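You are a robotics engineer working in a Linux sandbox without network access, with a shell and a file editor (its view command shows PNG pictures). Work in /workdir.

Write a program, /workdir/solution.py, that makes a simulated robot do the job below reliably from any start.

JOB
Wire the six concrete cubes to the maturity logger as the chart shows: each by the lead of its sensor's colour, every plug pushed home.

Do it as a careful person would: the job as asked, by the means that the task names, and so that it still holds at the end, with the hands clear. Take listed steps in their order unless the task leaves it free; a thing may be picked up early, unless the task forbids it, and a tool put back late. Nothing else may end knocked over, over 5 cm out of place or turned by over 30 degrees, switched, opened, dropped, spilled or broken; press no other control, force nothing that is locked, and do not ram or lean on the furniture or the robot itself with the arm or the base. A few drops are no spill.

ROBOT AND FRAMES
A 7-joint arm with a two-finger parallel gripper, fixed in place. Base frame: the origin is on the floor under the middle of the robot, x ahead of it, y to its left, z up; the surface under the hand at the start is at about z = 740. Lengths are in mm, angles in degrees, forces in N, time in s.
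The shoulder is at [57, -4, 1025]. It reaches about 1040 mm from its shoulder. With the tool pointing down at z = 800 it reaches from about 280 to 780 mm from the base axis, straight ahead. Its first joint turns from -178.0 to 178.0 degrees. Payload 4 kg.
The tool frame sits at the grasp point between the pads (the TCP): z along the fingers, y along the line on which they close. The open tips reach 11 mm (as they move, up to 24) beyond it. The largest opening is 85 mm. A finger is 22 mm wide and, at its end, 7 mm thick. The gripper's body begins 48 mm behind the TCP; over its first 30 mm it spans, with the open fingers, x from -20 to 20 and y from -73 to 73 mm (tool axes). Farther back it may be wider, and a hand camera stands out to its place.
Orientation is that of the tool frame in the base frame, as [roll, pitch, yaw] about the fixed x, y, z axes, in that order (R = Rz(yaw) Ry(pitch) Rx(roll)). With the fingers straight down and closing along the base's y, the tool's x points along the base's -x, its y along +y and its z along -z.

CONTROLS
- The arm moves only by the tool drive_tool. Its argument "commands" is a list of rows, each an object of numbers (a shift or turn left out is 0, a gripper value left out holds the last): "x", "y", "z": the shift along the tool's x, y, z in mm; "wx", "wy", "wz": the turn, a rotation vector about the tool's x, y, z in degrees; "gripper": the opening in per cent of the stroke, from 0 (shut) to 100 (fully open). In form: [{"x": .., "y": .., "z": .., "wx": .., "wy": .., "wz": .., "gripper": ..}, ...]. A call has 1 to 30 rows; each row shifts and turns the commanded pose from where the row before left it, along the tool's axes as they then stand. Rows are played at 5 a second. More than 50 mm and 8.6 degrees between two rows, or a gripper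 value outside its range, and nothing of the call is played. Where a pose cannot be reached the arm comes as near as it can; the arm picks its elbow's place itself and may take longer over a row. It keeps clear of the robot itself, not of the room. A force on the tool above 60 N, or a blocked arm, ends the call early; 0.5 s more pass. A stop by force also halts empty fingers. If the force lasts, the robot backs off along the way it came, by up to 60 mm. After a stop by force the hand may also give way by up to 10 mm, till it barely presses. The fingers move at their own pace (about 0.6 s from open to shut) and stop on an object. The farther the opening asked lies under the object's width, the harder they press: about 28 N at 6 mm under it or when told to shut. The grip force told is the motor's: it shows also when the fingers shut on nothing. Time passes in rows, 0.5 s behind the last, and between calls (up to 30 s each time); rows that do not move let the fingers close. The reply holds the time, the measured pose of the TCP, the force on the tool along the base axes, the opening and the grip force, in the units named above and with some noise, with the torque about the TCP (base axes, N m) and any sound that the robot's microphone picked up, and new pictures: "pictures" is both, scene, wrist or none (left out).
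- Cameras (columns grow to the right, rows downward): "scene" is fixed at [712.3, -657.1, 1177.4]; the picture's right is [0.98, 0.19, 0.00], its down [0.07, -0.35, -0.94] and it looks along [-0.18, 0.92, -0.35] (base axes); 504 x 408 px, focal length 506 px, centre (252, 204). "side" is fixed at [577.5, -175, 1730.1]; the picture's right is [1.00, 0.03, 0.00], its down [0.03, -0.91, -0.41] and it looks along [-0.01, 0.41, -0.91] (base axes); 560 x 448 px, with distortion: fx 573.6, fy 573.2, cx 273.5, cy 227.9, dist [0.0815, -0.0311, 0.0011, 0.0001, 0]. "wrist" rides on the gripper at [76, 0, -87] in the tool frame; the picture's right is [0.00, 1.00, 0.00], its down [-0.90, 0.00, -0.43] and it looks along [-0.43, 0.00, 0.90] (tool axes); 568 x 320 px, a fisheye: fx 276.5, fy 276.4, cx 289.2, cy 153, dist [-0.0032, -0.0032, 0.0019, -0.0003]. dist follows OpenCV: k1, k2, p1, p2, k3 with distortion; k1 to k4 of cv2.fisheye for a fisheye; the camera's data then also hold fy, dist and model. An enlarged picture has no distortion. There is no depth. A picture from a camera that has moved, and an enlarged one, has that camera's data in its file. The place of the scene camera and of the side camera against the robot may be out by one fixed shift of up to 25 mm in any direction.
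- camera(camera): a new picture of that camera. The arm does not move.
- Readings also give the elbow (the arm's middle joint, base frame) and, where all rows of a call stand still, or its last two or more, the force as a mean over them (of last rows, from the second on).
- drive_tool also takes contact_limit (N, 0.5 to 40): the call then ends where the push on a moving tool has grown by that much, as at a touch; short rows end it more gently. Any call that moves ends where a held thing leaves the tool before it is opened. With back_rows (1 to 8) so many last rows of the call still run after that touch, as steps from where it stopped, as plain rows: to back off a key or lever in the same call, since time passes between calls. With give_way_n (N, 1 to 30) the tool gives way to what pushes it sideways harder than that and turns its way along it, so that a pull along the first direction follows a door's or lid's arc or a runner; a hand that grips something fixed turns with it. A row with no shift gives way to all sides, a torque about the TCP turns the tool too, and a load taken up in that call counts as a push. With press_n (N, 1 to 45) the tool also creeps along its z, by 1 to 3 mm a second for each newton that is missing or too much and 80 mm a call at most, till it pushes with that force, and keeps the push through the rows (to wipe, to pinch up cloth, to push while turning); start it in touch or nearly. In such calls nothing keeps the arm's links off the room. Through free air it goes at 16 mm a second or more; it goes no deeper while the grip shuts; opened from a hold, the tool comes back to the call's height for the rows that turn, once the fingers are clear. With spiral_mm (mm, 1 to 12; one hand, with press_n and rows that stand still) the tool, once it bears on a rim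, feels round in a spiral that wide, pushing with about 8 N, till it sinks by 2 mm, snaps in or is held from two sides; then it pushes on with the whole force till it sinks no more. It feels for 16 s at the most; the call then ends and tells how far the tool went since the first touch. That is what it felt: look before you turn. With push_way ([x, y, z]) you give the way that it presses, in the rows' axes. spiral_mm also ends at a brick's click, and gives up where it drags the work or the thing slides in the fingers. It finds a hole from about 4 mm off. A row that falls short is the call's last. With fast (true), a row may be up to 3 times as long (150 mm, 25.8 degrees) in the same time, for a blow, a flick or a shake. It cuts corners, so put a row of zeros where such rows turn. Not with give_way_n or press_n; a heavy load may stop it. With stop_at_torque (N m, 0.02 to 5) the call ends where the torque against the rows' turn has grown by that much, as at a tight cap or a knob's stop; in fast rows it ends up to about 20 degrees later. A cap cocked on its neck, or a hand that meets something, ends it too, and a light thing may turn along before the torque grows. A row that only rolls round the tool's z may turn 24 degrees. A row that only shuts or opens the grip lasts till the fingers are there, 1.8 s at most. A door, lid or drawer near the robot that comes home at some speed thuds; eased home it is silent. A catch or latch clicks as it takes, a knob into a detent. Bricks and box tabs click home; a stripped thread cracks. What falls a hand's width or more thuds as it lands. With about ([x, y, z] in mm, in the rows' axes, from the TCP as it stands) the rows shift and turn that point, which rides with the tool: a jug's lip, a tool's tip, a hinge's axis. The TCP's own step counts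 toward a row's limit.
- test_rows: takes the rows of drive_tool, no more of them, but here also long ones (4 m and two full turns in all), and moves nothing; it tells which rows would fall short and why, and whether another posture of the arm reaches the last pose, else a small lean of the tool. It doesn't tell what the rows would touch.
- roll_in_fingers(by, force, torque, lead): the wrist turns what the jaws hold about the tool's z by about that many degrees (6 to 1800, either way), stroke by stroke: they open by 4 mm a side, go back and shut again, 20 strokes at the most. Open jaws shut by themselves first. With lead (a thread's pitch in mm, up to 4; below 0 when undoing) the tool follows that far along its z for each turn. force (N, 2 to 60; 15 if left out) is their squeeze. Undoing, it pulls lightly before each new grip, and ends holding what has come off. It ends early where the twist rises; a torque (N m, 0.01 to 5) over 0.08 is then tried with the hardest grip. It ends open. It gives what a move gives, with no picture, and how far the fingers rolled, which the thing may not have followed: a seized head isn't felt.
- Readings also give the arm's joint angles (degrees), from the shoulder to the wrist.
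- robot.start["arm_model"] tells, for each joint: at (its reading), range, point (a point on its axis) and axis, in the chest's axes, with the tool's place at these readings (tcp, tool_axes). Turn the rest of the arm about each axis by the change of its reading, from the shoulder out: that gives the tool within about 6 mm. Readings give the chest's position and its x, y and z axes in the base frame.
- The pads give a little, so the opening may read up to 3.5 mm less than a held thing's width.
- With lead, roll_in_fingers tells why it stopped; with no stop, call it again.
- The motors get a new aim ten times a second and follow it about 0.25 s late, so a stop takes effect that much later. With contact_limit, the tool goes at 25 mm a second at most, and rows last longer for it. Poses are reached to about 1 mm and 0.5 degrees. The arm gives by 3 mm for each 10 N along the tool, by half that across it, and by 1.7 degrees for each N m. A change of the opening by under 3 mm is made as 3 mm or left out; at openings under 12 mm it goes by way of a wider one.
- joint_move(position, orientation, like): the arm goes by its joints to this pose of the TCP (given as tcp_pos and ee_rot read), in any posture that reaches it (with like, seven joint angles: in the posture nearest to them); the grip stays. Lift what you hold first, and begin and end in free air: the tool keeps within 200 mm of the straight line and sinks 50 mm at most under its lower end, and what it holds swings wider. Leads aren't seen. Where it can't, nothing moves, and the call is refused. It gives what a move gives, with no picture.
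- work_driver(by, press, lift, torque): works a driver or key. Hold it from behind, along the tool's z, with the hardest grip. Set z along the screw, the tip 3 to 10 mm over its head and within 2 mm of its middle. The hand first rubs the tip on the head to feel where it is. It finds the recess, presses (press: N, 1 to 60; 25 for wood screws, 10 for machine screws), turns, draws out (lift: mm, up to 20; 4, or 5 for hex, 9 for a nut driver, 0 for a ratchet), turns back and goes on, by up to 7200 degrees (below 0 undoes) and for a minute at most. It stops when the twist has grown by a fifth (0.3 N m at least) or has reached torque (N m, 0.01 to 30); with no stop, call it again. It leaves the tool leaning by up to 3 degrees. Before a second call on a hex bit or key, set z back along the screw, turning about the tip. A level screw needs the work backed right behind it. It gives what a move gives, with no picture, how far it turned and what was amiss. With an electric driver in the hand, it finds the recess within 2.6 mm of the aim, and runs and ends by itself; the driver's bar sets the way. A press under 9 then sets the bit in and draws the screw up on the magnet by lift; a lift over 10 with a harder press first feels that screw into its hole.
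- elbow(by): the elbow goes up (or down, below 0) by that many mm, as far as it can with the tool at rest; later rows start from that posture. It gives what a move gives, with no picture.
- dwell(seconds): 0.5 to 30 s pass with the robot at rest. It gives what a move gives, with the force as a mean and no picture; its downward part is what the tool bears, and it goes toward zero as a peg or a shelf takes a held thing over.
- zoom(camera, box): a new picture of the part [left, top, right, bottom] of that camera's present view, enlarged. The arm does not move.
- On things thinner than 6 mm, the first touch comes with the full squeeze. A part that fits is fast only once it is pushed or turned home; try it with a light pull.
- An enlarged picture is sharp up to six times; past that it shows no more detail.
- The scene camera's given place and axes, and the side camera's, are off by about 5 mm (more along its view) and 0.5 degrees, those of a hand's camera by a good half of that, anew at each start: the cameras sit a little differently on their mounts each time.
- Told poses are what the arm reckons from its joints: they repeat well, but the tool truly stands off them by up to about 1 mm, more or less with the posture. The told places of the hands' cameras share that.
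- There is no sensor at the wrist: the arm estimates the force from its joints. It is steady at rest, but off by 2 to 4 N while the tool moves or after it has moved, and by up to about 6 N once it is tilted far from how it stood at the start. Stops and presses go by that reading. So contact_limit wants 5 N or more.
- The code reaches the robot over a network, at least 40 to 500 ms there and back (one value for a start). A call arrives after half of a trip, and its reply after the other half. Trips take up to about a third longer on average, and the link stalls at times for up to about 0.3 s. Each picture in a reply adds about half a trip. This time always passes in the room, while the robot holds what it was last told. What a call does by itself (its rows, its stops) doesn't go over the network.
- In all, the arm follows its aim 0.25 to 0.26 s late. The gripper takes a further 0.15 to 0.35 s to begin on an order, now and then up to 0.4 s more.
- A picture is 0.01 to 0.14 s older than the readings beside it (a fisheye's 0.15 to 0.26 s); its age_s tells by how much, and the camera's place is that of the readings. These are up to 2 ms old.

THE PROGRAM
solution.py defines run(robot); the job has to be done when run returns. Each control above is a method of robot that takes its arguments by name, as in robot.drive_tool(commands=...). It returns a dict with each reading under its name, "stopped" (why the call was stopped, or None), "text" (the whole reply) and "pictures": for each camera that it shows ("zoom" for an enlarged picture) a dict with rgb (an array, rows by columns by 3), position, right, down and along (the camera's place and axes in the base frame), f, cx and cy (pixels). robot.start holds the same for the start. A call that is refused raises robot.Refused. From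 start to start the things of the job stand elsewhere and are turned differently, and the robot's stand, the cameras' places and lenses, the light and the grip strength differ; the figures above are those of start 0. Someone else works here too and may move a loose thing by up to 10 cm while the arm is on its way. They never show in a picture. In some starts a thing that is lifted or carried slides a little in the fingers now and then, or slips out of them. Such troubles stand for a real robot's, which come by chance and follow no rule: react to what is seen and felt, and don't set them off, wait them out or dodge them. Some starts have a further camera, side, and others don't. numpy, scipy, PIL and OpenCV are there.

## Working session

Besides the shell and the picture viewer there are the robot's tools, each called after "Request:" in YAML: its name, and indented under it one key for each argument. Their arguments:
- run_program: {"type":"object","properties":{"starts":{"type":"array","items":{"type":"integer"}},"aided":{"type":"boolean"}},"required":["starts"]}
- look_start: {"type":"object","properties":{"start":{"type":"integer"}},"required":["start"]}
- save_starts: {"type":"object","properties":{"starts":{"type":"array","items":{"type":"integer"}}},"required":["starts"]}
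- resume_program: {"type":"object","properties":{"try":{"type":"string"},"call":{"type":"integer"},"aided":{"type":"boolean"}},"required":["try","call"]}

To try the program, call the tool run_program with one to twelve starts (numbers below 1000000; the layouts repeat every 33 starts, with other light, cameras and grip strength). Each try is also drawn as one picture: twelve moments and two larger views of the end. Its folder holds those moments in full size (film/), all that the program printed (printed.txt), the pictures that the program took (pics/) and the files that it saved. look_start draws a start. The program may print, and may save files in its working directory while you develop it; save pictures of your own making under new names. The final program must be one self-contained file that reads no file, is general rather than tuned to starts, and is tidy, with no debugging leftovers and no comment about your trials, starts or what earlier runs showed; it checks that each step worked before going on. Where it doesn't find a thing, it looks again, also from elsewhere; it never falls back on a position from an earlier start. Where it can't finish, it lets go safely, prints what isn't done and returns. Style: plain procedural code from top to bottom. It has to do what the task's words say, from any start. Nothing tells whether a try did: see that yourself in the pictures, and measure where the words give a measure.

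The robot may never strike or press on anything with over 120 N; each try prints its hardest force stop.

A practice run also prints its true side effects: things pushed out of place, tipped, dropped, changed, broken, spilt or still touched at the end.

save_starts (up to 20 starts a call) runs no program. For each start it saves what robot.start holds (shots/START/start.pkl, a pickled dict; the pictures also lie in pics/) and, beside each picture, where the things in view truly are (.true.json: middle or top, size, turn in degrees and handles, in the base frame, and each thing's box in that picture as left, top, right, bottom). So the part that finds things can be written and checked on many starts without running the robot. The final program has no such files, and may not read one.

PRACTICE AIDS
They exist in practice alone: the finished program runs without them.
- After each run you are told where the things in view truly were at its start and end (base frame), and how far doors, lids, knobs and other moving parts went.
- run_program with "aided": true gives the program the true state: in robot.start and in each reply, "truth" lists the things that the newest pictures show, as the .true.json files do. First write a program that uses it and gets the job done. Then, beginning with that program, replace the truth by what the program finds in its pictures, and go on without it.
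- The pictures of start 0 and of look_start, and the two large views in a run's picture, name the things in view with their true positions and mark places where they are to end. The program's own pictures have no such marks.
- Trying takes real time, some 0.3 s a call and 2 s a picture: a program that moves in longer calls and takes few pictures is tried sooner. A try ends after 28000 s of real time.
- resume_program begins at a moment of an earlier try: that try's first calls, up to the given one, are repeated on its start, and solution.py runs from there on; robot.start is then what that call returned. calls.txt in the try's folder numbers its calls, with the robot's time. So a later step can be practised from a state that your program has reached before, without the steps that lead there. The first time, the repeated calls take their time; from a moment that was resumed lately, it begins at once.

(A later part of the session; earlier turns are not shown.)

```bash
cd /workdir; sed -n 860,1250p solution.py
```

```text
    scores = []
    for way in headings:
        def mean_over(image, part):
            columns, rows = np.round(PLUG_PATTERN[part] @ level(np.array([way, way + 90]))[:, :2] * [1, -1]).astype(int).T + 28
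            kernel = np.zeros((57, 57), np.float32)
            np.add.at(kernel, (rows, columns), 1 / len(rows))
            return cv2.filter2D(image, -1, kernel, borderType=cv2.BORDER_CONSTANT)
        scores.append(plug_score(mean_over, own, black))

    found = []
    for row, column in list(zip(*peaks(np.max(scores, 0), 0.2, 15)))[:5]:
        start = np.array([*grid[row, column, :2], headings[np.argmax([score[row, column] for score in scores])]])
        fit = minimize(lambda p: -score_at(picture, shares[colour], shares["black"], np.array([*p[:2], near[2]]), level(p[2])),
                       start, method="Nelder-Mead",
                       options={"initial_simplex": start + np.diag([1.0, 1.0, 4.0, 0.0])[:, :3], "xatol": 0.1, "fatol": 0.01})
        found.append({"colour": colour, "score": -fit.fun, "place": np.array([*fit.x[:2], near[2]]), "heading": fit.x[2]})
    return sorted(found, key=lambda plug: -plug["score"])


def grip_seen(picture, pose, held, slides):
    """How a plug sits in the fingers, by its barrel's two rims: it may have slid along the pads or swung between them."""
    slide, swing = combinations(np.arange(*slides, 0.2), np.arange(-28, 28.1))

    def plug_at(slide, swing):
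        pin = Rotation.from_euler("y", swing[:, None], degrees=True).apply(held["pin"])
        return held["middle"] - PINCH * held["pin"] + (PINCH + slide[:, None]) * pin, pin

    middles, pins = plug_at(slide, swing)
    colours = cv2.GaussianBlur(np.log(picture["rgb"] + np.float32(20)), (0, 0), 1.2)
    edges = np.sqrt(np.linalg.norm(np.gradient(colours, axis=0), axis=2))
    around = np.radians(np.arange(-50, 51, 10))[:, None]
    arcs = np.sin(around) * [0, 1, 0] + np.cos(around) * np.cross([0, 1, 0], pins)[:, None]

    def edge_at(along, radius):
        rims = (middles + along * pins)[:, None] + radius * arcs
        return np.nan_to_num(sample(picture, rims @ hand_axes(pose).T + pose[:3], edges)).mean(1)

    score = (edge_at(BARREL_FRONT - 0.3, PLUG_RADIUS) - edge_at(BARREL_FRONT - 2.5, PLUG_RADIUS) / 2
             + edge_at(BARREL_BACK + 0.9, BOOT_RADIUS) - edge_at(BARREL_BACK + 4, PLUG_RADIUS) / 2)
    best = np.argmax(score - 0.002 * np.abs(slide) - 0.004 * np.abs(swing))
    middles, pins = plug_at(slide, swing - np.clip(0.35 * swing, -2, 2))
    return dict(held, middle=middles[best], pin=pins[best], slide=slide[best], swing=swing[best], score=score[best])


def look_at_grip(job, held, slides):
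    centre = in_base(present_pose(job), [held["middle"] + np.mean(slides) * held["pin"]])[0]
    return grip_seen(close_up(job, centre, 32 + np.ptp(slides) / 2), present_pose(job), held, slides)


def sits_well(grip, leeway=0.0):
    """Whether a plug is held so that it can be set into a hole: held farther back it skews, and swung it buckles."""
    return grip["score"] > 0.62 - leeway / 50 and -5.5 - leeway < grip["slide"] < 4.3 + leeway and abs(grip["swing"]) < 11 + leeway


def socket_seen(picture, hole, end):
    """Where a socket's ring or a sensor stands, by the part of its outline that a plug can't hide, and how well that matches."""
    arcs = [(RING_RADIUS, 0, np.arange(-120, 121, 3))]
    if end == "sensor":
        arcs = [(SENSOR_RADIUS, CUBE_TOP - SENSOR_TOP, np.arange(-81, 82, 3)), (SENSOR_RADIUS - 1, 0, np.r_[111:151:3, -150:-110:3])]
    towards, middle = heading(picture["position"] - hole), project(picture, hole)
    outline, onward = (project(picture, np.vstack([hole + z * UP + radius * level(towards + turn + around)
                                                   for radius, z, around in arcs])) for turn in (0, 1))
    match = outline_match(edge_directions(np.float32(picture["rgb"])), (outline - middle) * [1, -1], 90 - heading(onward - outline))
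    grid = top_grid(hole, 3 if end == "logger" else 14, 0.2)
    match = np.nan_to_num(sample(picture, grid, cv2.GaussianBlur(match, (0, 0), 1.5)))
    return grid.reshape(-1, 3)[match.argmax()], match.max()


def rise_seen(picture, hole):
    """How far a plug stands above its seat, by where its black boot begins: infinite if there is none, None if it isn't clear."""
    if hole_near(picture, hole, 3)[1] > 0.8:
        return np.inf
    rises = np.arange(-7, 17, 0.1)
    near_side = BOOT_RADIUS * level(heading(picture["position"] - hole) + np.arange(-24, 25, 6))
    strip = hole + (SEATED_BOOT + rises[:, None, None]) * UP + near_side
    light = np.log(np.nan_to_num(sample(picture, strip).max(2)) + 20).mean(1)
    steps = np.correlate(light, np.r_[np.ones(25), -np.ones(25)] / 25, "valid")
    rise = rises[25 + steps.argmax()]
    return rise if steps.max() > 0.55 and rise > -1.5 else None


# ---------------------------------------------------------------- the survey

def find_logger(job):
    """Find the logger, set the bench's frame by it and measure the hand camera's mounting error."""
    around = [520 * level(way) + UP * LOGGER_TOP for way in (0.0, 35.0, -35.0, 70.0, -70.0)]
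    for place in orange_places(job["robot"].start["pictures"].values())[:3] + around:
        place = place + 50 * level(heading(place))
        score, middle, angle = socket_row(look_at(job, place, 380, 300), place, 260, np.arange(0, 180, 1.5))
        if score > 0.7:
            break
    else:
        return False
    if level(angle + 90) @ (middle - job["arm"]["shoulder"]) < 0:
        angle += 180
    place_logger(job, middle, angle)
    bearing = heading(middle - job["arm"]["shoulder"])
    views = ((0, 0, 330), (-100, 0, 230), (-50, -20, 240), (0, 35, 260), (50, -20, 240), (100, 0, 230))
    sightings = [ring_sighting(look_at(job, middle, distance, 110, slope, bearing + turn), middle, angle)
                 for turn, slope, distance in views]
    job["camera error"], middle, angle = fit_logger(sightings, middle, angle)
    place_logger(job, middle, angle)
    return True


def place_logger(job, middle, angle):
    job.update(origin=middle * [1, 1, 0], angle=angle, bench=np.c_[level(angle), level(angle + 90), UP])
    job["obstacles"].update(logger=bench_block(job, [-106, -50, BENCH_Z], [106, 50, LOGGER_TOP]),
                            feet=bench_block(job, [-12, -70, BENCH_Z], [12, 70, BENCH_Z + 7]),
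                            wall=bench_block(job, [-900, -900, 0], [-610, 900, 2000]))
    job["walls"] = [POST, job["obstacles"]["wall"]]
    job["obstacles"]["cubes"] = bench_block(job, [-520, -60, BENCH_Z], [520, 70, SENSOR_TOP])


def place_cube(job, colour, picture, sensor):
    job["sensors"][colour] = hole_near(picture, sensor, 4)[0]
    job["obstacles"][colour, "cube"] = cube_under(picture, job["sensors"][colour], job["angle"])
    job["obstacles"][colour, "sensor"] = block(job["sensors"][colour] - 8 * UP, job["angle"], [34, 34, 16])


def find_cubes(job):
    """Find the six sensors, tell their colours apart and note where their cubes stand."""
    seen = []
    for along, away, slope in ((-300, 10, 0), (300, 10, 0), (-220, 30, 20), (220, 30, 20), (-420, 60, 10), (420, 60, 10)):
        place = from_bench(job, [along, away, SENSOR_TOP])
        picture = look_at(job, place, 320, 220, slope, job["angle"] + 90)
        for sensor in sensors_in(picture, place, 240):
            if sensor["score"] > 0.55 and hole_near(picture, sensor["place"], 4)[1] > 0.8:
                if all(np.linalg.norm(sensor["place"] - other["place"]) > 50 for other in seen):
                    seen.append(dict(sensor, picture=picture))
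        if len(seen) >= 6:
            seen = sorted(seen, key=lambda sensor: -sensor["score"])[:6]
            for sensor, colour in zip(*linear_sum_assignment([colour_misfits(sensor["rgb"]) for sensor in seen])):
                place_cube(job, COLOURS[colour], seen[sensor]["picture"], seen[sensor]["place"])
            del job["obstacles"]["cubes"]
            return True
    return False


def find_cube_again(job, colour):
    """Look for a sensor round the place where it last stood."""
    place = job["sensors"][colour]
    for slope in (0, 25):
        picture = look_at(job, place, 300, 190, slope, job["angle"] + 90)
        for sensor in sensors_in(picture, place, 150):
            if sensor["score"] > 0.45 and COLOURS[colour_misfits(sensor["rgb"]).argmin()] == colour:
                place_cube(job, colour, picture, sensor["place"])
                return


def find_chart(job):
    """Read the chart and note where it stands."""
    for along, distance, slope in ((0, 440, 55), (-120, 400, 60), (120, 400, 60), (0, 550, 50), (0, 360, 65)):
        place = from_bench(job, [along, 410, BENCH_Z + 130])
        found = read_chart(look_at(job, place, distance, 280, slope, job["angle"] + 90), job["angle"])
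        if found:
            job["channels"], stand = found
            centre = on_chart(stand, 0.0, CHART_SIZE[1] / 2)
            job["obstacles"]["chart"] = block(centre + 40 * level(stand[2] + 90) - 23 * UP, stand[2],
                                              [CHART_SIZE[0] + 10, 100, CHART_SIZE[1] + 10], CHART_LEAN)
            return True
    return False


# ---------------------------------------------------------------- taking a plug

def lead_masks(picture, grid):
    """For each colour, where its lead shows on a grid of points."""
    shares = {name: np.nan_to_num(sample(picture, grid, share)) for name, share in shares_of(picture).items()}
    shares["white"] = cv2.morphologyEx(shares["white"], cv2.MORPH_TOPHAT, disc(17))
    return [cv2.morphologyEx(np.uint8(shares[name] > 0.5), cv2.MORPH_OPEN, np.ones((2, 2))) for name in COLOURS]


def crossings(picture, centre, half):
    """For each two colours, how often the first one's lead lies on the second one's, which then seems to end beside it."""
    masks = lead_masks(picture, top_grid(np.array([*centre[:2], BENCH_Z + 3]), half, 1.0))
    for mask in masks:
        _, labels, stats, _ = cv2.connectedComponentsWithStats(mask)
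        mask[np.hypot(stats[:, cv2.CC_STAT_WIDTH], stats[:, cv2.CC_STAT_HEIGHT])[labels] < 24] = 0
    near = [cv2.dilate(mask, np.ones((3, 3))) for mask in masks]
    downs, rights = np.mgrid[-12:13, -12:13]
    counts = np.zeros((len(masks), len(masks)))
    for under, mask in enumerate(masks):
        area, *sums = (cv2.filter2D(np.float32(mask), -1, np.float32((np.hypot(downs, rights) < 12.5) * part))
                       for part in (1, downs, rights))
        inward = np.array(sums) / np.maximum(area, 1)
        for row, column in zip(*peaks(mask * np.hypot(*inward) * (area < 90), 4.0, 9)):
            beyond = np.array([[row], [column]]) - inward[:, row, column, None] * [0.4, 0.8, 1.2, 1.6, 2.0]
            rows, columns = np.clip(np.round(beyond).astype(int), 0, len(mask) - 1)
            counts[:, under] += [over != under and other[rows, columns].any() for over, other in enumerate(near)]
    return counts / 2


def gap_map(grid, taken):
    return {"corner": grid[0, 0], "gaps": cv2.distanceTransform(np.uint8(~taken), cv2.DIST_L2, 5)}


def gaps_at(gap_map, points):
    """How far points are from the nearest thing on a map."""
    index = np.round((points[..., :2] - gap_map["corner"][:2]) * [1, -1]).astype(int)
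    inside = ((index >= 0) & (index < len(gap_map["gaps"]))).all(-1)
    index = np.clip(index, 0, len(gap_map["gaps"]) - 1)
    return gap_map["gaps"][index[..., 1], index[..., 0]] * inside


def clutter_map(picture, centre, half):
    """A map of where leads lie on the bench or it isn't seen."""
    grid = top_grid(np.array([*centre[:2], BENCH_Z + 3]), half, 1.0)
    return gap_map(grid, np.any(lead_masks(picture, grid), 0) | np.isnan(sample(picture, grid)[..., 0]))


def follow_lead(own_map, start, way):
    """Points 6 mm apart along a lead from its plug's boot on, with the lead's heading at each."""
    points, ways, lost = [start], [way], 0
    turns = np.arange(-36, 37, 3.0)
    while len(points) < 36 and lost < 3:
        ahead = points[-1] + np.arange(3, 13, 1.5)[:, None, None] * level(ways[-1] + turns)
        sides = [gaps_at(own_map, ahead + side * level(ways[-1] + turns + 90)) for side in (-1.5, 0, 1.5)]
        misfit = np.minimum(sides, 4).mean((0, 1)) + 0.012 * np.abs(turns)
        lost = lost + 1 if misfit.min() > 1.6 else 0
        ways.append(ways[-1] + turns[misfit.argmin()])
        points.append(points[-1] + 6 * level(ways[-1]))
    return np.array(points[:len(points) - lost]), np.array(ways[:len(ways) - lost])


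def surroundings(picture, plug):
    """Maps of all leads, of other colours and of other plugs round a plug; its own lead; and where others lie across it."""
    z = plug["place"][2] - 3
    grid = top_grid(np.array([*plug["place"][:2], z]), 240, 1.0)
    masks, unseen = lead_masks(picture, grid), np.isnan(sample(picture, grid)[..., 0])
    shown, pin = at_height(picture, project(picture, plug["place"]), z), level(plug["heading"])
    along, across = (grid - shown) @ pin, np.abs((grid - shown) @ level(plug["heading"] + 90))
    outside = (np.abs(along) > 30) | (across > PLUG_RADIUS + 2)
    own = masks.pop(COLOURS.index(plug["colour"])) > 0
    others, thick = np.zeros_like(own), np.zeros_like(own)
    for mask in masks:
        _, labels = cv2.connectedComponents(mask)
        others |= (mask > 0) & (np.bincount(labels.ravel(), outside.ravel())[labels] > 30)
    for mask in masks + [np.uint8(own & outside)]:
        thick |= cv2.dilate(cv2.erode(mask, disc(8)), disc(13)) > 0
    covers = others & (across < 3.5) & (along > BOOT_END) & (along < BARREL_FRONT + 2)
    return {"leads": gap_map(grid, others | own & outside | unseen), "others": gap_map(grid, others | unseen),
            "plugs": gap_map(grid, thick), "covers": grid[covers] + 8 * UP if covers.sum() > 10 else np.zeros((0, 3)),
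            "lead": follow_lead(gap_map(grid, own), shown + BOOT_END * pin, plug["heading"] + 180)}


def pad_corners(opening):
    return np.array([(x, y, PAD_END) for x in (-PAD_HALF, PAD_HALF) for y in (-opening / 2 - 6, opening / 2 + 6)])


def grasp_poses(place, facing, tilt, roll, opening):
    """Poses with the pads' lower ends round a plug's axis at a place, and just touching what it lies on."""
    facing, tilt, roll = np.broadcast_arrays(facing, tilt, roll)
    pinch = np.stack([-8 * np.clip(tilt / 25, -1, 1), 0 * tilt, 0 * tilt + PAD_END - 4], -1)
    poses = pose_with(pinch, place, facing, tilt, roll)
    poses[..., 2] += place[..., 2] - PLUG_RADIUS - in_base(poses, pad_corners(opening))[..., 2].min(-1)
    return poses


def crowding(gap_map, poses, opening, inner=7.0):
    """The share of the fingers' way down and inwards that runs over something on a map."""
    along, across = combinations(np.arange(-10, 11, 4), np.arange(inner, opening / 2 + 8, 2.5))
    ways = level(poses[:, 3:4] + [0, 90])
    middles = in_base(poses, pad_corners(0))
    weights = np.exp(-(middles[..., 2:] - middles[..., 2:].min(1, keepdims=True)) / 8)
    middles = (middles * weights).sum(1) / weights.sum(1)
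    points = middles[:, None] + np.c_[np.r_[along, along], np.r_[across, -across]] @ ways
    return (gaps_at(gap_map, points) < 1).mean(1)


def traps(near, poses):
    """Which grasps would get a lead that lies across the plug between the fingers."""
    in_tool = (near["covers"] - poses[:, None, :3]) @ hand_axes(poses)
    return (np.abs(in_tool[..., 0]) < PAD_HALF + 6).any(1)


def reachable(job, poses, spare):
    """Which poses the arm can take and also come down to from above."""
    return spare_at(job, poses, [0, HOVER]).max(1) > spare


def habit(job, poses):
    """A cost that favours the grasp over which the hand already stands, and shuns those like one that failed."""
    cost = 12.0 * (miss(job, shifted(poses, UP * HOVER)) > 70)
    for failed in job["failed"]:
        apart = np.linalg.norm(poses[:, :3] - failed[:3], axis=1) + 0.4 * np.abs(wrap(poses[:, 3:] - failed[3:])).sum(1)
        cost += 4 * np.maximum(20 - apart, 0)
    return cost


def plugging_grasp(job, plug, near):
    """The grasp from behind in which a plug can be pushed home, if there is reach and room for it."""
    turn, behind = combinations([0, -8, 8, -16, 16], PINCH + np.array([0, -1.5, 2]))
    poses = grasp_poses(plug["place"] - behind[:, None] * level(plug["heading"]), plug["heading"] + turn, PICK_TILT, 0, OPENING)
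    crowd, room = crowding(near["leads"], poses, OPENING), hand_room(job, poses, OPENING)
    cost = np.abs(turn) + 2 * np.abs(behind - PINCH) + 300 * crowd + np.maximum(12 - room, 0) + habit(job, poses)
    good = reachable(job, poses, 3) & (room > 4) & (crowd < 0.04) & (cost < 60)
    if not good.any():
        return None
    return {"kind": "plugging", "pose": poses[good][cost[good].argmin()], "opening": OPENING, "cost": cost[good].min(), "height": 1.2}


def fetching_grasp(job, plug, near):
    """Any grasp in which a plug can be moved to a better place; held upright, the pads can stay above the leads beside it."""
    best, off_top = None, UP * 6 * (plug["place"][2] > PLUG_Z)
    misses = sum(np.linalg.norm(place - plug["place"]) < 15 for place in job["missed"])
    for opening, turns in ((18, [0]), (OPENING, [0, -10, 10]), (32, [-20, 20, -30, 30]), (40, [-40, 40])):
        turn, about, tilt, roll, behind = combinations(turns, [0, 180], np.arange(-30, 56, 10), np.arange(-14, 15, 7), [9, 3, -4, -9])
        poses = grasp_poses(plug["place"] - behind[:, None] * level(plug["heading"]),
                            plug["heading"] + turn + about, tilt, roll, opening)
        cost = 50 + 0.02 * turn ** 2 + 0.12 * roll ** 2 + 0.1 * np.abs(tilt - 15) + 0.3 * np.abs(behind - 3) + 4 * (opening < OPENING)
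        cost += 15 * (about > 0) + 45 * (np.abs(roll) > 10) + 25 * misses
        good = reachable(job, poses, 3) & ~traps(near, poses)
        poses, cost, upright = poses[good], cost[good], ((np.abs(tilt) <= 10) & (roll == 0))[good]
        if good.any():
            room, crowd = hand_room(job, shifted(poses, off_top), opening), crowding(near["leads"], poses, opening)
            cost += np.where(upright, 70, 200) * crowd + 500 * crowding(near["plugs"], poses, opening)
            cost += 600 * crowding(near["others"], poses, opening, 1.0) * (len(near["covers"]) > 0)
            cost += 2 * np.maximum(12 - room, 0) + 1000 * (room < 3) + habit(job, poses)
            pick = cost.argmin()
            if cost[pick] < (best["cost"] if best else 1000):
                best = {"kind": "fetching", "pose": poses[pick], "opening": opening, "cost": cost[pick],
                        "height": 3.6 if upright[pick] and crowd[pick] > 0.02 else 1.2}
    return best


def drawing_grasp(job, plug, near):
    """A grasp on a plug's lead, by which it can be drawn out from among other things."""
    (points, ways), best = near["lead"], None
    numbers = [number for number in range(2, len(points) - 1) if number < 12 or number % 2]
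    for opening, turns in ((18, [0, -20, 20]), (32, [-40, 40]), (40, [-55, 55])) if numbers and plug["place"][2] == PLUG_Z else ():
        number, turn, about, tilt = combinations(numbers, turns, [0, 180], [-25, 0, 15, 30, 45])
        poses = grasp_poses(points[number.astype(int)] + 3 * UP, ways[number.astype(int)] + turn + about, tilt, 0, opening)
        room = hand_room(job, poses, opening)
        cost = 95 + 0.8 * number + 0.015 * turn ** 2 + 0.1 * np.abs(tilt - 15) + 2 * np.maximum(12 - room, 0) + habit(job, poses)
        cost += 500 * (crowding(near["others"], poses, opening, 1.0) + crowding(near["plugs"], poses, opening, 1.0))
        cost += 1000 * ((room < 3) | traps(near, poses) | ~reachable(job, poses, 3))
        if cost.min() < (best["cost"] if best else 1000):
            best = {"kind": "drawing", "pose": poses[cost.argmin()], "opening": opening, "cost": cost.min(), "height": 0.6}
    return best


def grasp_for(job, plug, picture):
    """The best grasp for a plug, with the way in which to slide it out if a lead lies across it."""
    near = surroundings(picture, plug)
    if plug["score"] > 0.55 and plug["place"][2] == PLUG_Z and len(near["covers"]) == 0:
        grasp = plugging_grasp(job, plug, near)
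        if grasp:
            return grasp
    grasps = [grasp for grasp in (fetching_grasp(job, plug, near), drawing_grasp(job, plug, near)) if grasp]
    if not grasps:
        return None
    grasp = min(grasps, key=lambda grasp: grasp["cost"])
    pinch = in_base(grasp["pose"], [[0, 0, PAD_END]])[0]
    if len(near["covers"]):
        grasp["way out"] = level(heading(pinch - near["covers"].mean(0)))
    grasp["alone"] = grasp["kind"] == "fetching" and gaps_at(near["others"], near["lead"][0][:5]).min() > 3 and "way out" not in grasp
    return grasp


def hidden(job, picture, place):
    """Whether something that stands on the bench is between the camera and a place."""
    line = np.linspace(place, picture["position"], 80)
    return room_for(line, 0.0, job["obstacles"].values()) < 0


def loose_plugs(job, picture, colour, near, half, least):
    """The loose plugs of a colour round a place, leaving out faint ones next to clear ones or found wrong before."""
    plugs = [plug for plug in plugs_in(picture, colour, near, half)
             if plug["score"] > least and not hidden(job, picture, plug["place"]) and rests(job, plug["place"])
             and (plug["score"] > 0.7 or all(np.linalg.norm(plug["place"] - place) > 15 for place in job["mistaken"]))]
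    return [plug for plug in plugs if plug["score"] > plugs[0]["score"] - 0.35]


def rests(job, place):
    """Whether there is something under a place for a plug to lie on."""
    return room_for(place[None], PLUG_RADIUS + 2, [BENCH, *job["obstacles"].values()]) < 0


def overview(job, place, distance):
    """A picture of the bench round a place; a wide one also renews the map of where leads lie."""
    picture = look_at(job, place, distance, 0.62 * distance)
    if distance >= WIDE_VIEW:
        job["clutter"] = clutter_map(picture, place, 260)
    return picture


def bench_views(job, views):
    return [(from_bench(job, [along, away, PLUG_Z]), distance, least) for along, away, distance, least in views]
```

```bash
cd /workdir; sed -n 1250,1560p solution.py
```

```text
def search_views(job, colour, thorough):
    """Where to look for a plug: on the bench, on the logger and its cube (first, if it fell there), and if need be in the corners."""
    tops = [from_bench(job, [0, 0, LOGGER_TOP]), np.array([*job["sensors"][colour][:2], CUBE_TOP])]
    first, on_top = bench_views(job, FIRST_VIEWS), [(top + PLUG_RADIUS * UP, 260, 0.6) for top in tops]
    return (on_top + first if job["fallen"] else first + on_top) + bench_views(job, MORE_VIEWS if thorough else [])


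def choose_plug(job, colour, thorough):
    """A loose plug of a colour and a grasp for it; of two, the one more hemmed in, as the other will be pulled about."""
    for place, distance, least in search_views(job, colour, thorough):
        picture = overview(job, place, distance)
        plugs = loose_plugs(job, picture, colour, place, 0.7 * distance, least)[:2]
        for plug in sorted(plugs, key=lambda plug: room_for(plug["place"][None], 0.0, job["obstacles"].values())):
            grasp = grasp_for(job, plug, picture)
            if grasp:
                job["fallen"] = plug["place"][2] > PLUG_Z
                return plug, grasp
    return None, None


def held_as(plug, pose):
    """A plug's middle and pin in the tool's frame once the fingers have shut on it at a pose."""
    axes = hand_axes(pose)
    along = np.cross([0, 1, 0], UP @ axes)
    along *= np.copysign(1, along @ (level(plug["heading"]) @ axes)) / np.linalg.norm(along)
    return {"colour": plug["colour"], "middle": (plug["place"] - pose[:3]) @ axes * [1, 0, 1], "pin": along, "pose": pose}


def come_over(job, plug, grasp, hole):
    """Bring the open fingers over a plug and look again from there, till the grasp stands."""
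    for _ in range(4):
        hover, planned = shifted(grasp["pose"], UP * HOVER), grasp
        later_costs = carrying_costs(job, held_as(plug, grasp["pose"]), hole) if grasp["kind"] == "plugging" else 0.0
        set_fingers(job, max([OPENING] + [wide for wide in (36, 48, 60) if hand_room(job, hover, wide)[0] > 10]))
        if not travel(job, hover, onward=HOVER, later_costs=later_costs):
            break
        picture = close_up(job, plug["place"], 100)
        plugs = loose_plugs(job, picture, plug["colour"], plug["place"], 60, 0.36)
        if not plugs and grasp["kind"] == "drawing":
            return plug, grasp
        if not plugs:
            job["mistaken"].append(plug["place"])
            break
        plug = min(plugs, key=lambda other: np.linalg.norm(other["place"] - plug["place"]))
        grasp = grasp_for(job, plug, picture)
        if not grasp:
            break
        if miss(job, shifted(grasp["pose"], UP * HOVER)) < 70 and grasp["kind"] in (planned["kind"], "fetching"):
            return plug, grasp
    job["failed"].append(planned["pose"])
    return None, None


def take(job, plug, grasp):
    """Lower the fingers round a plug and pick it up. Tells how it is held, or None."""
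    if go(job, shifted(grasp["pose"], UP * HOVER), opening=grasp["opening"], step=20):
        go(job, shifted(grasp["pose"], UP * 16), contact_limit=15)
    return pick_up(job, plug, grasp)


def shut_at(job, pose, height):
    """Feel for the ground with the open fingers and shut them just above it. Tells how high they touched, and their opening."""
    if not job["reading"]["stopped"]:
        go(job, shifted(pose, UP * -3), step=2.5, contact_limit=6)
    touch = present_pose(job)[2] - pose[2]
    if touch > 8:
        return touch, 0.0
    go(job, shifted(pose, UP * (touch + (height if touch < 2.2 else 0.3))))
    return touch, set_fingers(job, 0)


def pick_up(job, plug, grasp):
    """Shut the fingers on a plug and lift it. Tells how it is held, or None.

    For plugging, the grip is looked at first, and taken anew where the plug lies farther along than was thought.
    """
    pose, kind = grasp["pose"], grasp["kind"]
    for tries_left in (2, 1, 0):
        touch, width = shut_at(job, pose, grasp["height"])
        if not (0.8 < width < 9 if kind == "drawing" else 9 < width < 26):
            job["failed"].append(pose)
            if kind == "fetching":
                job["missed"].append(plug["place"])
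            if plug["score"] < 0.7:
                job["mistaken"].append(plug["place"])
            let_go(job, grasp["opening"], UP * HOVER)
            return None
        held = dict(held_as(plug, present_pose(job)), firm=False, alone=grasp.get("alone", True))
        if kind != "plugging" or touch > 2.2 or width > 13.5:
            break
        grip = look_at_grip(job, held, (-24, 16))
        held["firm"], shift = sits_well(grip), (grip["slide"] + (4 if grip["slide"] > 4 else 1)) * level(plug["heading"])
        if held["firm"] or np.linalg.norm(shift) < 4 or not tries_left or hand_room(job, shifted(pose, shift), LOOSE_OPENING)[0] < 3:
            break
        plug, pose = dict(plug, place=plug["place"] + shift), shifted(pose, shift)
        set_fingers(job, LOOSE_OPENING)
        go(job, shifted(pose, UP * 2.5), step=6)
    if kind == "plugging" and not held["firm"]:
        job["failed"].append(pose)
    slid = shifted(np.tile(present_pose(job), (4, 1)), np.outer([55, 35, 20, 0], grasp.get("way out", [0, 0, 0])) + 6 * UP)
    slid = slid[np.argmax(np.r_[(reachable(job, slid, 2) & (hand_room(job, slid, 12) > 5))[:3], True])]
    go(job, slid, shifted(slid, UP * 29), step=15)
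    return dict(held, caught=caught_leads(job)) if holding(job) else None


def caught_leads(job):
    """The leads, wired at both ends, that lie on the fingers or between them. The pads' sides can shine as if white."""
    wired = [colour for colour in COLOURS if all(job["rises"][colour, end] < np.inf for end in ENDS)]
    if not wired:
        return []
    picture = corrected(job["robot"].camera(camera="wrist")["pictures"]["wrist"], job["camera error"])
    across, along = combinations(np.arange(-13, 14), np.arange(-42, 21))
    points, shares = in_base(present_pose(job), np.c_[0 * along + PAD_HALF, across, along])[None], shares_of(picture)
    shown = {colour: (sample(picture, points, shares[colour]) > 0.5) & ((along < -24) | (colour != "white")) for colour in wired}
    return [colour for colour in wired if shown[colour].sum() > 50]


def strain(job, held, places):
    """By how much the leads caught up with a held plug would fall short, and so drag their cubes, if it were carried to places."""
    short = np.zeros(len(places))
    for colour in held["caught"]:
        spans = cdist([present_pose(job)[:3], *places], [socket_place(job, colour, end) + 45 * UP for end in ENDS]).sum(1)
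        short += np.maximum(spans[1:] - max(SLACK_SPAN, spans[0]), 0)
    return short


def let_go(job, opening, away):
    set_fingers(job, opening)
    go(job, shifted(present_pose(job), away), step=15)


def free_spot(job, held, anchor):
    """The pose in which to lay a held plug down so that it can be taken from behind, and how it will then lie."""
    taken = held["pose"]
    place, way = in_base(taken, [held["middle"]])[0], heading(hand_axes(taken) @ held["pin"])
    along, away, turn = combinations(np.arange(-260, 261, 20), np.arange(90, 291, 20), np.arange(-180, 180, 15))
    spots = from_bench(job, np.c_[along, away, 0 * turn + PLUG_Z])
    poses = pose_with(held["middle"], spots, taken[3] + turn, taken[4], taken[5])
    poses[:, 2] = taken[2] + PLUG_Z - place[2]
    cost = 0.08 * np.linalg.norm(spots - place, axis=1) + 0.2 * np.abs(turn) + 4 * strain(job, held, spots)
    gaps = gaps_at(job["clutter"], spots[:, None] + np.array([-25, -9, 5, 22])[:, None] * level(way + turn)[:, None])
    cost += 3 * np.maximum([15, 32, 25, 15] - gaps, 0).sum(1)
    for failed in job["failed"]:
        cost += np.maximum(60 - np.linalg.norm(spots - failed[:3], axis=1), 0)
    if anchor is not None:
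        cost += np.maximum(np.linalg.norm(spots - anchor, axis=1) - 350, 0)
    cheap = np.argsort(cost)[:3000]
    poses, spots, ways, cost = poses[cheap], spots[cheap], way + turn[cheap], cost[cheap]
    later = [grasp_poses(spots - PINCH * level(ways), ways + off, PICK_TILT, 0, OPENING) for off in (0, -12, 12)]
    cost += 1000 * (spare_at(job, poses, [0, HOVER]).max(1) < 3) + 500 * ~reachable(job, later[0], 8)
    cost += sum(20 * ~reachable(job, grasps, 5) for grasps in later[1:])
    cheap = np.argsort(cost)[:600]
    cost = cost[cheap] + 20 * np.maximum(15 - hand_room(job, poses[cheap], 32), 0)
    cost += sum(weight * np.maximum(15 - hand_room(job, grasps[cheap], OPENING), 0) for weight, grasps in zip((10, 1, 1), later))
    best = cheap[cost.argmin()]
    return poses[best], {"colour": held["colour"], "score": 1.0, "place": spots[best], "heading": ways[best]}


def swing_back(pose, plug):
    """The poses through which the hand swings round a lying plug, from one grasp to the grasp from behind."""
    parts = np.linspace(0.2, 1, 5)
    return grasp_poses(plug["place"] - 8 * level(plug["heading"]), plug["heading"],
                       pose[4] + parts * (PICK_TILT - pose[4]), pose[5] * (1 - parts), LOOSE_OPENING)


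def lay_down(job, held, anchor, hole, may_swing):
    """Carry a held plug to a free spot, for a better grip. Tells how it is then held, or else how it should lie.

    Where the hand can swing round to the grasp from behind, the fingers only loosen, so that the lead can't turn the plug away.
    """
    pose, plug = free_spot(job, held, anchor)
    swing, swing_costs = swing_back(pose, plug), np.full(len(FLIPS), np.inf)
    may_swing = may_swing and held["alone"] and not held["caught"] and held["pin"][0] > 0
    if may_swing and hand_room(job, swing, LOOSE_OPENING).min() > 4:
        spare = spare_along(job, [pose, *swing[2::2], shifted(swing[-1], UP * 35)])[0]
        swing_costs = carrying_costs(job, held_as(plug, swing[-1]), hole) / 2 + 400 * (spare < 2) + 3 * np.maximum(8 - spare, 0)
    there = travel(job, shifted(pose, UP * 15), 800, 15, np.minimum(swing_costs, 120)) and holding(job)
    can_swing = swing_costs[cdist([job["reading"]["joint angles"]], postures(job, shifted(pose, UP * 15))[0][0]).argmin()] < 120
    if holding(job):
        now = present_pose(job)
        go(job, shifted(now, UP * (pose[2] + 0.5 - now[2])), step=4, contact_limit=8)
    if there and can_swing:
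        set_fingers(job, LOOSE_OPENING)
        go(job, *shifted(swing, UP * 3), step=6)
        return pick_up(job, plug, {"kind": "plugging", "pose": swing[-1], "opening": OPENING, "height": 1.2}), None
    let_go(job, 28, UP * HOVER)
    return None, plug if there else None


def high_pose(job, place, height):
    """The pose in which the arm can best hold a lead at a height above a place on the bench."""
    turn, tilt, nearer = combinations([0, -25, 25, -50, 50], np.arange(15, 126, 10), [0, 40, 80, 120, 180])
    bearing = heading(place - job["arm"]["shoulder"])
    poses = pose_with([0, 0, 0], [*place[:2], BENCH_Z + height] - nearer[:, None] * level(bearing), bearing + turn, tilt)
    cost = 0.1 * np.abs(turn) + 0.2 * np.abs(tilt - PICK_TILT) + 0.3 * nearer + 2 * np.maximum(30 - rough_room(job, poses), 0)
    return poses[np.argmin(cost + 10 * np.maximum(10 - spare_at(job, poses).max(1), 0))]


def laying_way(job, end):
    """Where to set a hanging plug down and where its lead is to bend, so that it lies without coils on the way to an end."""
    along, away, way = combinations(np.arange(-200, 201, 20), np.arange(160, 261, 20), np.arange(0, 360, 15))
    spots, pins, length = from_bench(job, np.c_[along, away, 0 * way + PLUG_Z]), level(way), LEAD_LENGTH - 200
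    straight = (length ** 2 - ((spots - end) ** 2).sum(1)) / (2 * (length - (pins * (spots - end)).sum(1)))
    bends = spots - straight[:, None] * pins
    gaps = gaps_at(job["clutter"], spots[:, None] + np.array([-50, -25, 0, 25])[:, None] * pins[:, None])
    later = grasp_poses(spots, way, PICK_TILT, 0, OPENING)
    cost = np.maximum(50 - gaps, 0).sum(1) + 2 * np.maximum(np.abs(to_bench(job, bends)[:, 1] - 210) - 60, 0)
    cost += 50 * ~reachable(job, later, 5) + 2 * np.clip(40 - hand_room(job, later, OPENING), 0, 60)
    return spots[cost.argmin()], bends[cost.argmin()]


def hoist(job, over):
    """Lift a held plug over a place till all of its lead hangs free, and lay the lead down behind the logger, on top of the others."""
    end = from_bench(job, [0, 120, PLUG_Z])
    spot, bend = laying_way(job, end)
    stops = [(over, 400, 0), (over, LEAD_LENGTH + 280, 0), (spot, LEAD_LENGTH + 200, 0), (spot, LEAD_LENGTH + 10, 12),
             (bend, LEAD_LENGTH - 30 - np.linalg.norm(bend - spot), 0), (end, 170, 0)]
    for place, height, settle in stops:
        travel(job, high_pose(job, place, height))
        if not holding(job):
            break
        if settle:
            note(job, job["robot"].dwell(seconds=settle))
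    job["failed"] = [np.r_[place, 0, 0, 0] for place in np.linspace(spot, bend, 8)]


# ---------------------------------------------------------------- plugging in

def socket_place(job, colour, end):
    if end == "sensor":
        return job["sensors"][colour]
    return socket_places(from_bench(job, [0, 0, LOGGER_TOP]), job["angle"])[job["channels"][colour] - 1]


def upright_at(held, hole, facing):
    """The poses with a held plug upright and its tip at a hole."""
    return pose_with(held["middle"] + PIN_TIP * held["pin"], hole, facing, -np.degrees(np.arctan2(held["pin"][0], held["pin"][2])))


def plugging_pose(job, held, hole):
    """The pose in which to put a held plug into a hole, with the hand on the side away from the leads if it can be."""
    facing = job["angle"] + np.arange(-180, 180, 5.0)
    poses = upright_at(held, hole, facing)
    spare = spare_at(job, poses, [-16, 30]).max(1)
    lowest = shifted(poses, UP * -14)
    room = hand_room(job, lowest, 18)
    cost = 0.2 * np.abs(wrap(facing - heading(hole - from_bench(job, [0, 600, 0])))) + habit(job, poses)
    cost += 2 * np.maximum(7 - spare, 0) + 2 * np.maximum(8 - room, 0) + 1000 * ((spare < 1.5) | (room < -1))
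    cost += np.clip(5 - hand_room(job, lowest, 18, job["stems"].values()), 0, 15)
    return poses[cost.argmin()]


def carrying_costs(job, held, hole):
    """For each posture of the arm at a grasp, how much harder than from the best it is to carry the plug to a hole."""
    over_hole, lifted = shifted(plugging_pose(job, held, hole), UP * 30), shifted(held["pose"], UP * 35)
    spare = spare_at(job, over_hole, [0, -45])[0]
    start_costs = np.maximum(14 - spare, 0) + 200 * np.maximum(2 - spare, 0)
    costs, _ = ways_to(job, over_hole, postures(job, over_hole)[0][0], start_costs, lifted, True, CARRY_HEIGHT, 35)
    return np.minimum(2 * (costs - costs.min()), 300)


def next_aim(tried):
    """Where by a hole to set the pin down, along the hand's facing and across it: the likeliest place not yet tried."""
    aims = np.transpose(combinations(np.arange(-5, 6, 0.25), np.arange(-3, 3.1, 0.5)))
    near_tried = (cdist(aims, np.reshape(tried, (-1, 2))) < 1.8).any(1)
    return aims[np.argmin(np.linalg.norm((aims - [1, 0]) * [1, 1.7], axis=1) + 20 * near_tried)]


def feel_for_hole(job, held, grip, hole, facing):
    """Set the pin down at a hole; where it doesn't sink in, look where it has landed and aim anew.

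    Tells how the plug sits in the fingers once it is in, or None.
    """
    ways, tried = level(np.array([facing, facing + 90])), []
    for _ in range(7):
        pose = upright_at(grip, hole + next_aim(tried) @ ways, facing)
        rise = max(hole[2] + 4 - tip_of(job, grip)[2], 2 * len(tried[:1]))
        go(job, shifted(present_pose(job), UP * rise), shifted(pose, UP * (4 if tried else 18)), shifted(pose, UP * 4), step=12)
        go(job, shifted(pose, UP * -16), step=1.6, contact_limit=12)
        depth, before = pose[2] - present_pose(job)[2], grip
        grip = look_at_grip(job, held, (grip["slide"] - 9, grip["slide"] + 4))
        if not holding(job) or grip["score"] < 0.5 or abs(grip["swing"] - before["swing"]) > 14:
            break
        if depth > 5.8 and tip_of(job, grip)[2] < hole[2] - 4.5:
            return dict(before, middle=before["middle"] + min(grip["slide"] - before["slide"], 0) * before["pin"])
        if not sits_well(grip, 5):
            break
        tried.append(ways @ (tip_of(job, grip) - hole))
    go(job, shifted(present_pose(job), UP * (30 + max(depth, 0))), step=10)
    return None


def tip_of(job, grip):
    return in_base(present_pose(job), [grip["middle"] + PIN_TIP * grip["pin"]])[0]


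def pushing_pose(job, shoulder):
    """The pose, near the present one, in which the fingers shut on a standing plug's boot just above its shoulder."""
    facing, tilt = present_pose(job)[3:5]
    return pose_with(PAD_CORNER, shoulder + 3 * UP, facing, np.clip(tilt, -50, -30))


def sweep(job, grip, hole):
    """Draw a held plug's pin over a socket and on to the back, which takes along a lead that lies across the socket."""
    pose, back = upright_at(grip, hole + 0.8 * UP, present_pose(job)[3]), level(job["angle"] + 90)
    ends = shifted(np.tile(pose, (4, 1)), np.outer([60, 50, 40, 25], back))
    end = ends[np.argmax(np.r_[(reachable(job, ends, 2) & (hand_room(job, ends, 12) > 3))[:3], True])]
    go(job, shifted(pose, 25 * UP), shifted(pose, 25 * UP - 14 * back), shifted(pose, -14 * back), step=3, contact_limit=8)
    go(job, end, step=5, contact_limit=7)
    go(job, shifted(present_pose(job), 35 * UP), step=15)
```

```bash
cd /workdir; sed -n 1560,1869p solution.py
```

```text
    go(job, shifted(present_pose(job), 35 * UP), step=15)


def set_in(job, held, end, blind):
    """Carry a held plug to its socket and stand it in the hole; 'blind' allows that where the socket's outline doesn't show.

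    Tells the pose in which the fingers can then push on the plug's shoulder, or None, and whether the socket was in its place.
    """
    hole, in_place = socket_place(job, held["colour"], end), True
    pose = plugging_pose(job, held, hole)
    if not travel(job, shifted(pose, UP * 30), CARRY_HEIGHT, 45):
        job["failed"].append(pose)
        return None, True
    for swept in (False, True):
        picture = close_up(job, hole + 35 * UP, 58)
        grip = grip_seen(picture, present_pose(job), held, (-14, 12))
        if end == "sensor":
            middle, match = socket_seen(picture, hole, end)
            hole, in_place = (middle, True) if match > 0.55 else (hole, False)
        seen, match = hole_near(picture, hole, 4)
        shows = match > 0.72 + 0.012 * np.linalg.norm(seen - hole)
        if not (holding(job) and sits_well(grip, 4) and (in_place or blind)):
            return None, in_place
        if shows or swept:
            break
        sweep(job, grip, hole)
        go(job, shifted(pose, UP * 30), step=12)
    grip = feel_for_hole(job, held, grip, seen if shows else hole, pose[3])
    return grip and pushing_pose(job, in_base(present_pose(job), [grip["middle"] + BARREL_BACK * grip["pin"]])[0]), in_place


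def bear_down(job, clicks):
    """Push straight down harder and harder till a click is heard, seat the plug with one more push and ease off.

    A plug jams under a small sideways force and topples if the hand follows it far, so the hand gives way only a little.
    """
    pose = present_pose(job)
    ways = np.array([-UP, -level(pose[3]), -level(pose[3] + 90)])
    at_rest = np.array(note(job, job["robot"].dwell(seconds=0.5))["wrist_force"])

    def push_with(wanted, most):
        moved = ways @ (in_base(present_pose(job), [PAD_CORNER]) - in_base(pose, [PAD_CORNER]))[0]
        step = GIVE * (wanted + ways @ (job["reading"]["wrist_force"] - at_rest))
        step[1:] = np.clip(moved[1:] + step[1:], -1.5, 1.5) - moved[1:]
        step = np.clip(step, [-25, -3, -3], [most, 3, 3])
        shift = (step - [0, 0.1 * step[0], 0]) @ ways @ hand_axes(pose) / 3
        note(job, job["robot"].drive_tool(commands=[dict(zip("xyz", map(float, shift)))] * 3 + [{"x": 0.0}] * 3))

    for wanted in PUSHES:
        if job["clicks"] > clicks or job["reading"]["stopped"] or present_pose(job)[2] < pose[2] - 18:
            break
        push_with(wanted, 10)
    if job["clicks"] > clicks:
        push_with((26, 0, 0), 10)
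    push_with((7, 0, 0), 0)


def push_home(job, pose, clicks):
    """Shut the fingers on the boot of a plug that stands in its socket and push it home. Tells whether they met it."""
    met, misses = False, 0
    for _ in range(3):
        set_fingers(job, 19)
        for _ in range(3):
            if miss(job, pose) > 2:
                go(job, pose, step=10)
        width = set_fingers(job, 0)
        if width > 9:
            pose = shifted(pose, UP * 3)
        elif width > 2:
            met = True
            bear_down(job, clicks)
        else:
            met, misses, pose = False, misses + 1, shifted(pose, UP * -2.5)
        if met and job["clicks"] > clicks or misses == 2:
            break
    return met


def backward(pose):
    """The shift that draws open fingers back from a standing plug."""
    return -45 * hand_axes(pose)[:, 2]


def note_plug(job, colour, end, rise):
    """Note how far a plug stands above its seat, infinite for an empty socket, and the obstacles that it and its lead make."""
    job["rises"][colour, end] = rise
    hole = socket_place(job, colour, end)
    for kind, size in (("obstacles", [11, 11, 38]), ("stems", [8, 8, 90]), ("cables", [70, 70, 80])):
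        job[kind].pop((colour, end, "plug"), None)
        if rise < np.inf:
            job[kind][colour, end, "plug"] = block(hole + UP * size[2] / 2, job["angle"], size)


def check_seat(job, colour, end, from_here):
    """Measure from the side how a plug stands in its socket. A lead in the way can make it seem high, so that takes two views."""
    rises = []
    for turn in [None] * from_here + [-90, -125, -55]:
        hole = socket_place(job, colour, end)
        picture = look_at(job, hole + 18 * UP, 210, 40, -55, job["angle"] + turn) if turn else close_up(job, hole + 15 * UP, 50)
        hole, match = socket_seen(picture, hole, end)
        rise = rise_seen(picture, hole) if match > 0.35 else None
        if rise is not None:
            rises.append(rise)
            if end == "sensor":
                job["sensors"][colour] = hole
            note_plug(job, colour, end, min(rises))
            if rise < SEAT_LEEWAY or len(rises) == 2:
                return
        elif end == "sensor" and turn == -90 and match < 0.5:
            find_cube_again(job, colour)


def pull_out(job, colour, end):
    """Take a standing plug by its barrel, draw it out and clear the socket. Tells how it is held.

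    One that won't come out is pushed once more instead.
    """
    hole, rise = socket_place(job, colour, end), job["rises"][colour, end]
    lying = {"colour": colour, "place": from_bench(job, [0, 150, PLUG_Z]), "heading": job["angle"] - 90}
    held = held_as(lying, grasp_poses(lying["place"] - PINCH * level(lying["heading"]), lying["heading"], PICK_TILT, 0, OPENING))
    note_plug(job, colour, end, np.inf)
    pose = shifted(plugging_pose(job, held, hole), UP * (rise + BARREL_FRONT - PIN_TIP - 2))
    note_plug(job, colour, end, rise)
    set_fingers(job, OPENING)
    if not travel(job, shifted(pose, backward(pose)), onward=35):
        job["failed"].append(pose)
        return None
    for _ in range(3):
        go(job, pose, step=6, contact_limit=10)
        width = set_fingers(job, 0)
        if not 9 < width < 18:
            break
        go(job, shifted(pose, UP * 21), step=1.5)
        grip = look_at_grip(job, held, (-10, 20))
        if holding(job) and pull(job) < 8 and (grip["score"] < 0.5 or tip_of(job, grip)[2] > hole[2] - 4):
            note_plug(job, colour, end, np.inf)
            sweep(job, grip, hole)
            return dict(held, middle=held["middle"] + grip["slide"] * held["pin"], firm=False, alone=True, caught=caught_leads(job))
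        set_fingers(job, 20)
    job["failed"].append(pose)
    push_home(job, pushing_pose(job, hole + UP * (SEATED_BOOT + rise)), job["clicks"])
    let_go(job, 20, backward(pose))
    return None


def stand_plug(job, colour, end, held):
    """Stand a plug of a colour in its socket, the held one or else a loose one, trying again where a step fails.

    Tells the pose in which to push on it, or None, and the count of clicks before it went in.
    """
    other = ENDS[1 - ENDS.index(end)]
    anchor = socket_place(job, colour, other) if job["rises"][colour, other] < np.inf else None
    laid, swings, misses, blind, in_doubt = None, 0, 0, False, False
    for _ in range(20):
        hole, clicks = socket_place(job, colour, end), job["clicks"]
        if held and held["firm"] and not strain(job, held, [hole + 60 * UP])[0]:
            pose, in_place = set_in(job, held, end, blind)
            if pose is not None:
                return pose, clicks
            held = dict(held, firm=False) if holding(job) else None
            in_doubt = not (in_place or blind)
        elif held:
            held, laid = lay_down(job, held, anchor, hole, may_swing=not in_doubt and swings % 3 < 2 and job["snags"] < 2)
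            job["fallen"], swings = False, swings + 1
        elif misses + 2 * job["snags"] >= (8 if anchor is None else 4):
            break
        else:
            if in_doubt:
                find_cube_again(job, colour)
                blind, in_doubt = True, False
            if laid:
                pose = grasp_poses(laid["place"] - PINCH * level(laid["heading"]), laid["heading"], PICK_TILT, 0, OPENING)
                plug, grasp, laid = laid, {"kind": "plugging", "pose": pose}, None
            else:
                plug, grasp = choose_plug(job, colour, thorough=anchor is None)
                if not plug:
                    break
            plug, grasp = come_over(job, plug, grasp, hole)
            held = plug and take(job, plug, grasp)
            misses += not held
    if held:
        lay_down(job, held, anchor, hole, may_swing=False)
    return None, job["clicks"]


def connect(job, colour, end):
    """Put a plug of a colour into the logger or the sensor and push it home.

    A plug that stays high, as it does with a lead caught under it, is drawn out and put in anew.
    """
    job.update(failed=[], missed=[], mistaken=[], fallen=False, snags=0)
    for _ in range(4):
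        held = pull_out(job, colour, end) if job["rises"][colour, end] < np.inf else None
        if job["rises"][colour, end] == np.inf:
            pose, clicks = stand_plug(job, colour, end, held)
            if pose is None:
                return
            if end == "sensor":
                job["homes"].setdefault(colour, (job["sensors"][colour], job["obstacles"][colour, "cube"]))
            met = push_home(job, pose, clicks)
            let_go(job, 20, backward(pose))
            note_plug(job, colour, end, 0.0 if job["clicks"] > clicks else 6.0 if met else np.inf)
        check_seat(job, colour, end, True)
        if job["rises"][colour, end] < SEAT_LEEWAY:
            return
        job["fallen"] = True


def wire(job, colour):
    """Put both plugs of a lead in. Where the second is out of reach or caught, the lead is unplugged, lifted free and put in anew."""
    for tries_left in (2, 1, 0):
        for end in ENDS:
            if job["rises"][colour, end] >= SEAT_LEEWAY and job["reading"]["t"] < PATIENCE:
                connect(job, colour, end)
            if job["rises"][colour, end] == np.inf:
                break
        ends_in = [end for end in ENDS if job["rises"][colour, end] < np.inf]
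        if len(ends_in) != 1 or not tries_left or job["reading"]["t"] > PATIENCE:
            return
        held = pull_out(job, colour, ends_in[0])
        if held and not held["caught"]:
            hoist(job, from_bench(job, [to_bench(job, job["sensors"][colour])[0] / 3, 100, BENCH_Z]))
        if held and holding(job):
            lay_down(job, held, None, socket_place(job, colour, "logger"), may_swing=False)


def lead_order(job):
    """The colours in the order of work: a lead before those it lies on, and else the one nearest to the row first.

    A lead drawn out from under a loose one drags it along, and a far lead would come to lie on the nearer ones.
    """
    halves = from_bench(job, [[250, 215, BENCH_Z], [-250, 215, BENCH_Z]])
    lies_on = sum(crossings(look_at(job, place, 370, 220, 0, job["angle"] + 90), place, 250) for place in halves)
    place, distance, least = bench_views(job, FIRST_VIEWS)[0]
    picture = overview(job, place, distance)
    plugs = [loose_plugs(job, picture, colour, place, 0.7 * distance, least) for colour in COLOURS]
    aways = np.array([np.mean([to_bench(job, plug["place"])[1] for plug in pair] or [400]) for pair in plugs])
    drawbacks = 500 * lies_on.T + np.maximum(aways[:, None] - aways, 0)
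    order = min(permutations(range(len(COLOURS))), key=lambda order: np.triu(drawbacks[np.ix_(order, order)]).sum())
    return [COLOURS[index] for index in order]


def inspect(job):
    """Look along the row at every plug that has been put in, as its lead may have been pulled since."""
    for colour, end in sorted(job["rises"], key=lambda item: to_bench(job, socket_place(job, *item))[0]):
        if job["rises"][colour, end] < np.inf:
            check_seat(job, colour, end, False)


def slide_cube(job, colour, goal, turn):
    """Take a cube by its sensor, slide it till that stands at a goal and turn it by some degrees."""
    facing, tilt = combinations(job["angle"] + np.arange(-180, 180, 10), [-45, -35])
    starts = pose_with(PAD_CORNER, job["sensors"][colour] - 12 * UP, facing, tilt)
    ends = pose_with(PAD_CORNER, goal - 12 * UP, facing + turn, tilt)
    spare = spare_along(job, [shifted(starts, UP * 50), starts, ends]).max(1)
    without_cube = {"obstacles": {name: box for name, box in job["obstacles"].items() if name[0] != colour}}
    room = np.minimum(hand_room(job, shifted(starts, UP * 4), 56), hand_room(without_cube, shifted(ends, UP * 4), 56))
    cost = 0.2 * np.abs(wrap(facing - job["angle"] + 90)) + 2 * np.maximum(7 - spare, 0) + 1000 * ((spare < 1) | (room < 1))
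    start, end = starts[cost.argmin()], ends[cost.argmin()]
    set_fingers(job, 56)
    if cost.min() < 1000 and travel(job, shifted(start, backward(start)), onward=35):
        if go(job, start, step=5, contact_limit=10) and 30 < set_fingers(job, 0) < 42:
            go(job, shifted(start, 2 * UP), shifted(end, 2 * UP), end, step=3, contact_limit=25)
        let_go(job, 56, backward(present_pose(job)))
    find_cube_again(job, colour)


def put_back(job, colour):
    """Slide a cube back if its lead has dragged it far from where it stood. Tells whether it is then near enough to that."""
    sensor_home, (home, home_axes, _) = job["homes"][colour]
    if np.linalg.norm(job["sensors"][colour] - sensor_home) < 20:
        return True
    find_cube_again(job, colour)
    for tries_left in (2, 1, 0):
        centre, axes, _ = job["obstacles"][colour, "cube"]
        turn = wrap(4 * (heading(home_axes[:, 0]) - heading(axes[:, 0]))) / 4
        near = np.linalg.norm(home - centre) < 35 and abs(turn) < 20
        if near or not tries_left:
            return near
        slide_cube(job, colour, sensor_home, turn)
        if job["rises"][colour, "sensor"] < np.inf:
            check_seat(job, colour, "sensor", False)


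def run(robot):
    job = {"robot": robot, "reading": robot.start, "arm": arm_sizes(robot.start), "camera error": np.zeros(6),
           "obstacles": {}, "walls": [POST], "cables": {}, "stems": {}, "sensors": {}, "homes": {},
           "clicks": 0, "snags": 0, "failed": [], "missed": [], "mistaken": []}
    job["lens"] = lens_in_tool(job)
    for name in robot.start["pictures"].keys() - {"wrist"}:
        job["obstacles"][name, "camera"] = block(robot.start["pictures"][name]["position"], 0, [100] * 3)
    for step, thing in ((find_logger, "logger"), (find_cubes, "six cubes"), (find_chart, "chart")):
        if not step(job):
            print(f"Nothing is wired: the {thing} could not be made out.")
            return
    order = lead_order(job)
    job["rises"] = dict.fromkeys(product(order, ENDS), np.inf)
    for _ in range(3):
        for colour in order:
            wire(job, colour)
        inspect(job)
        astray = [colour for colour in job["homes"] if not put_back(job, colour)]
        left = [item for item, rise in job["rises"].items() if rise >= SEAT_LEEWAY]
        if not left or job["reading"]["t"] > PATIENCE:
            break
    let_go(job, 85, 120 * UP)
    for colour, end in left:
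        print(f"Not done: the {colour} lead is not home in its {end}.")
    for colour in astray:
        print(f"Not done: the cube with the {colour} sensor is not back in its place.")
```

```bash
cd /workdir; cp solution.py old/final2.py; rm -rf __pycache__ dev/__pycache__; md5sum solution.py; ls runs | sed 's/.*start//' | sort -n | uniq | tr '\n' ' '
```

```text
6447bb8ce711842808cde02d96400492  solution.py
0 1 2 3 4 5 6 7 8 9 10 11 12 13 14 15 16 17 18 19 20 21 22 23 24 25 26 27 28 29 30 31 32 34 37 38 40 44 47 49 50 53 54 56 58 59 64 70 71 77 83 91 92 99 101 102 105 107 108 110 120 122 124 130 232 235 236 238 241 243 244 245 246 247 248 249 250 251 253 255 258 259 260 261 263 268 287 301 
```

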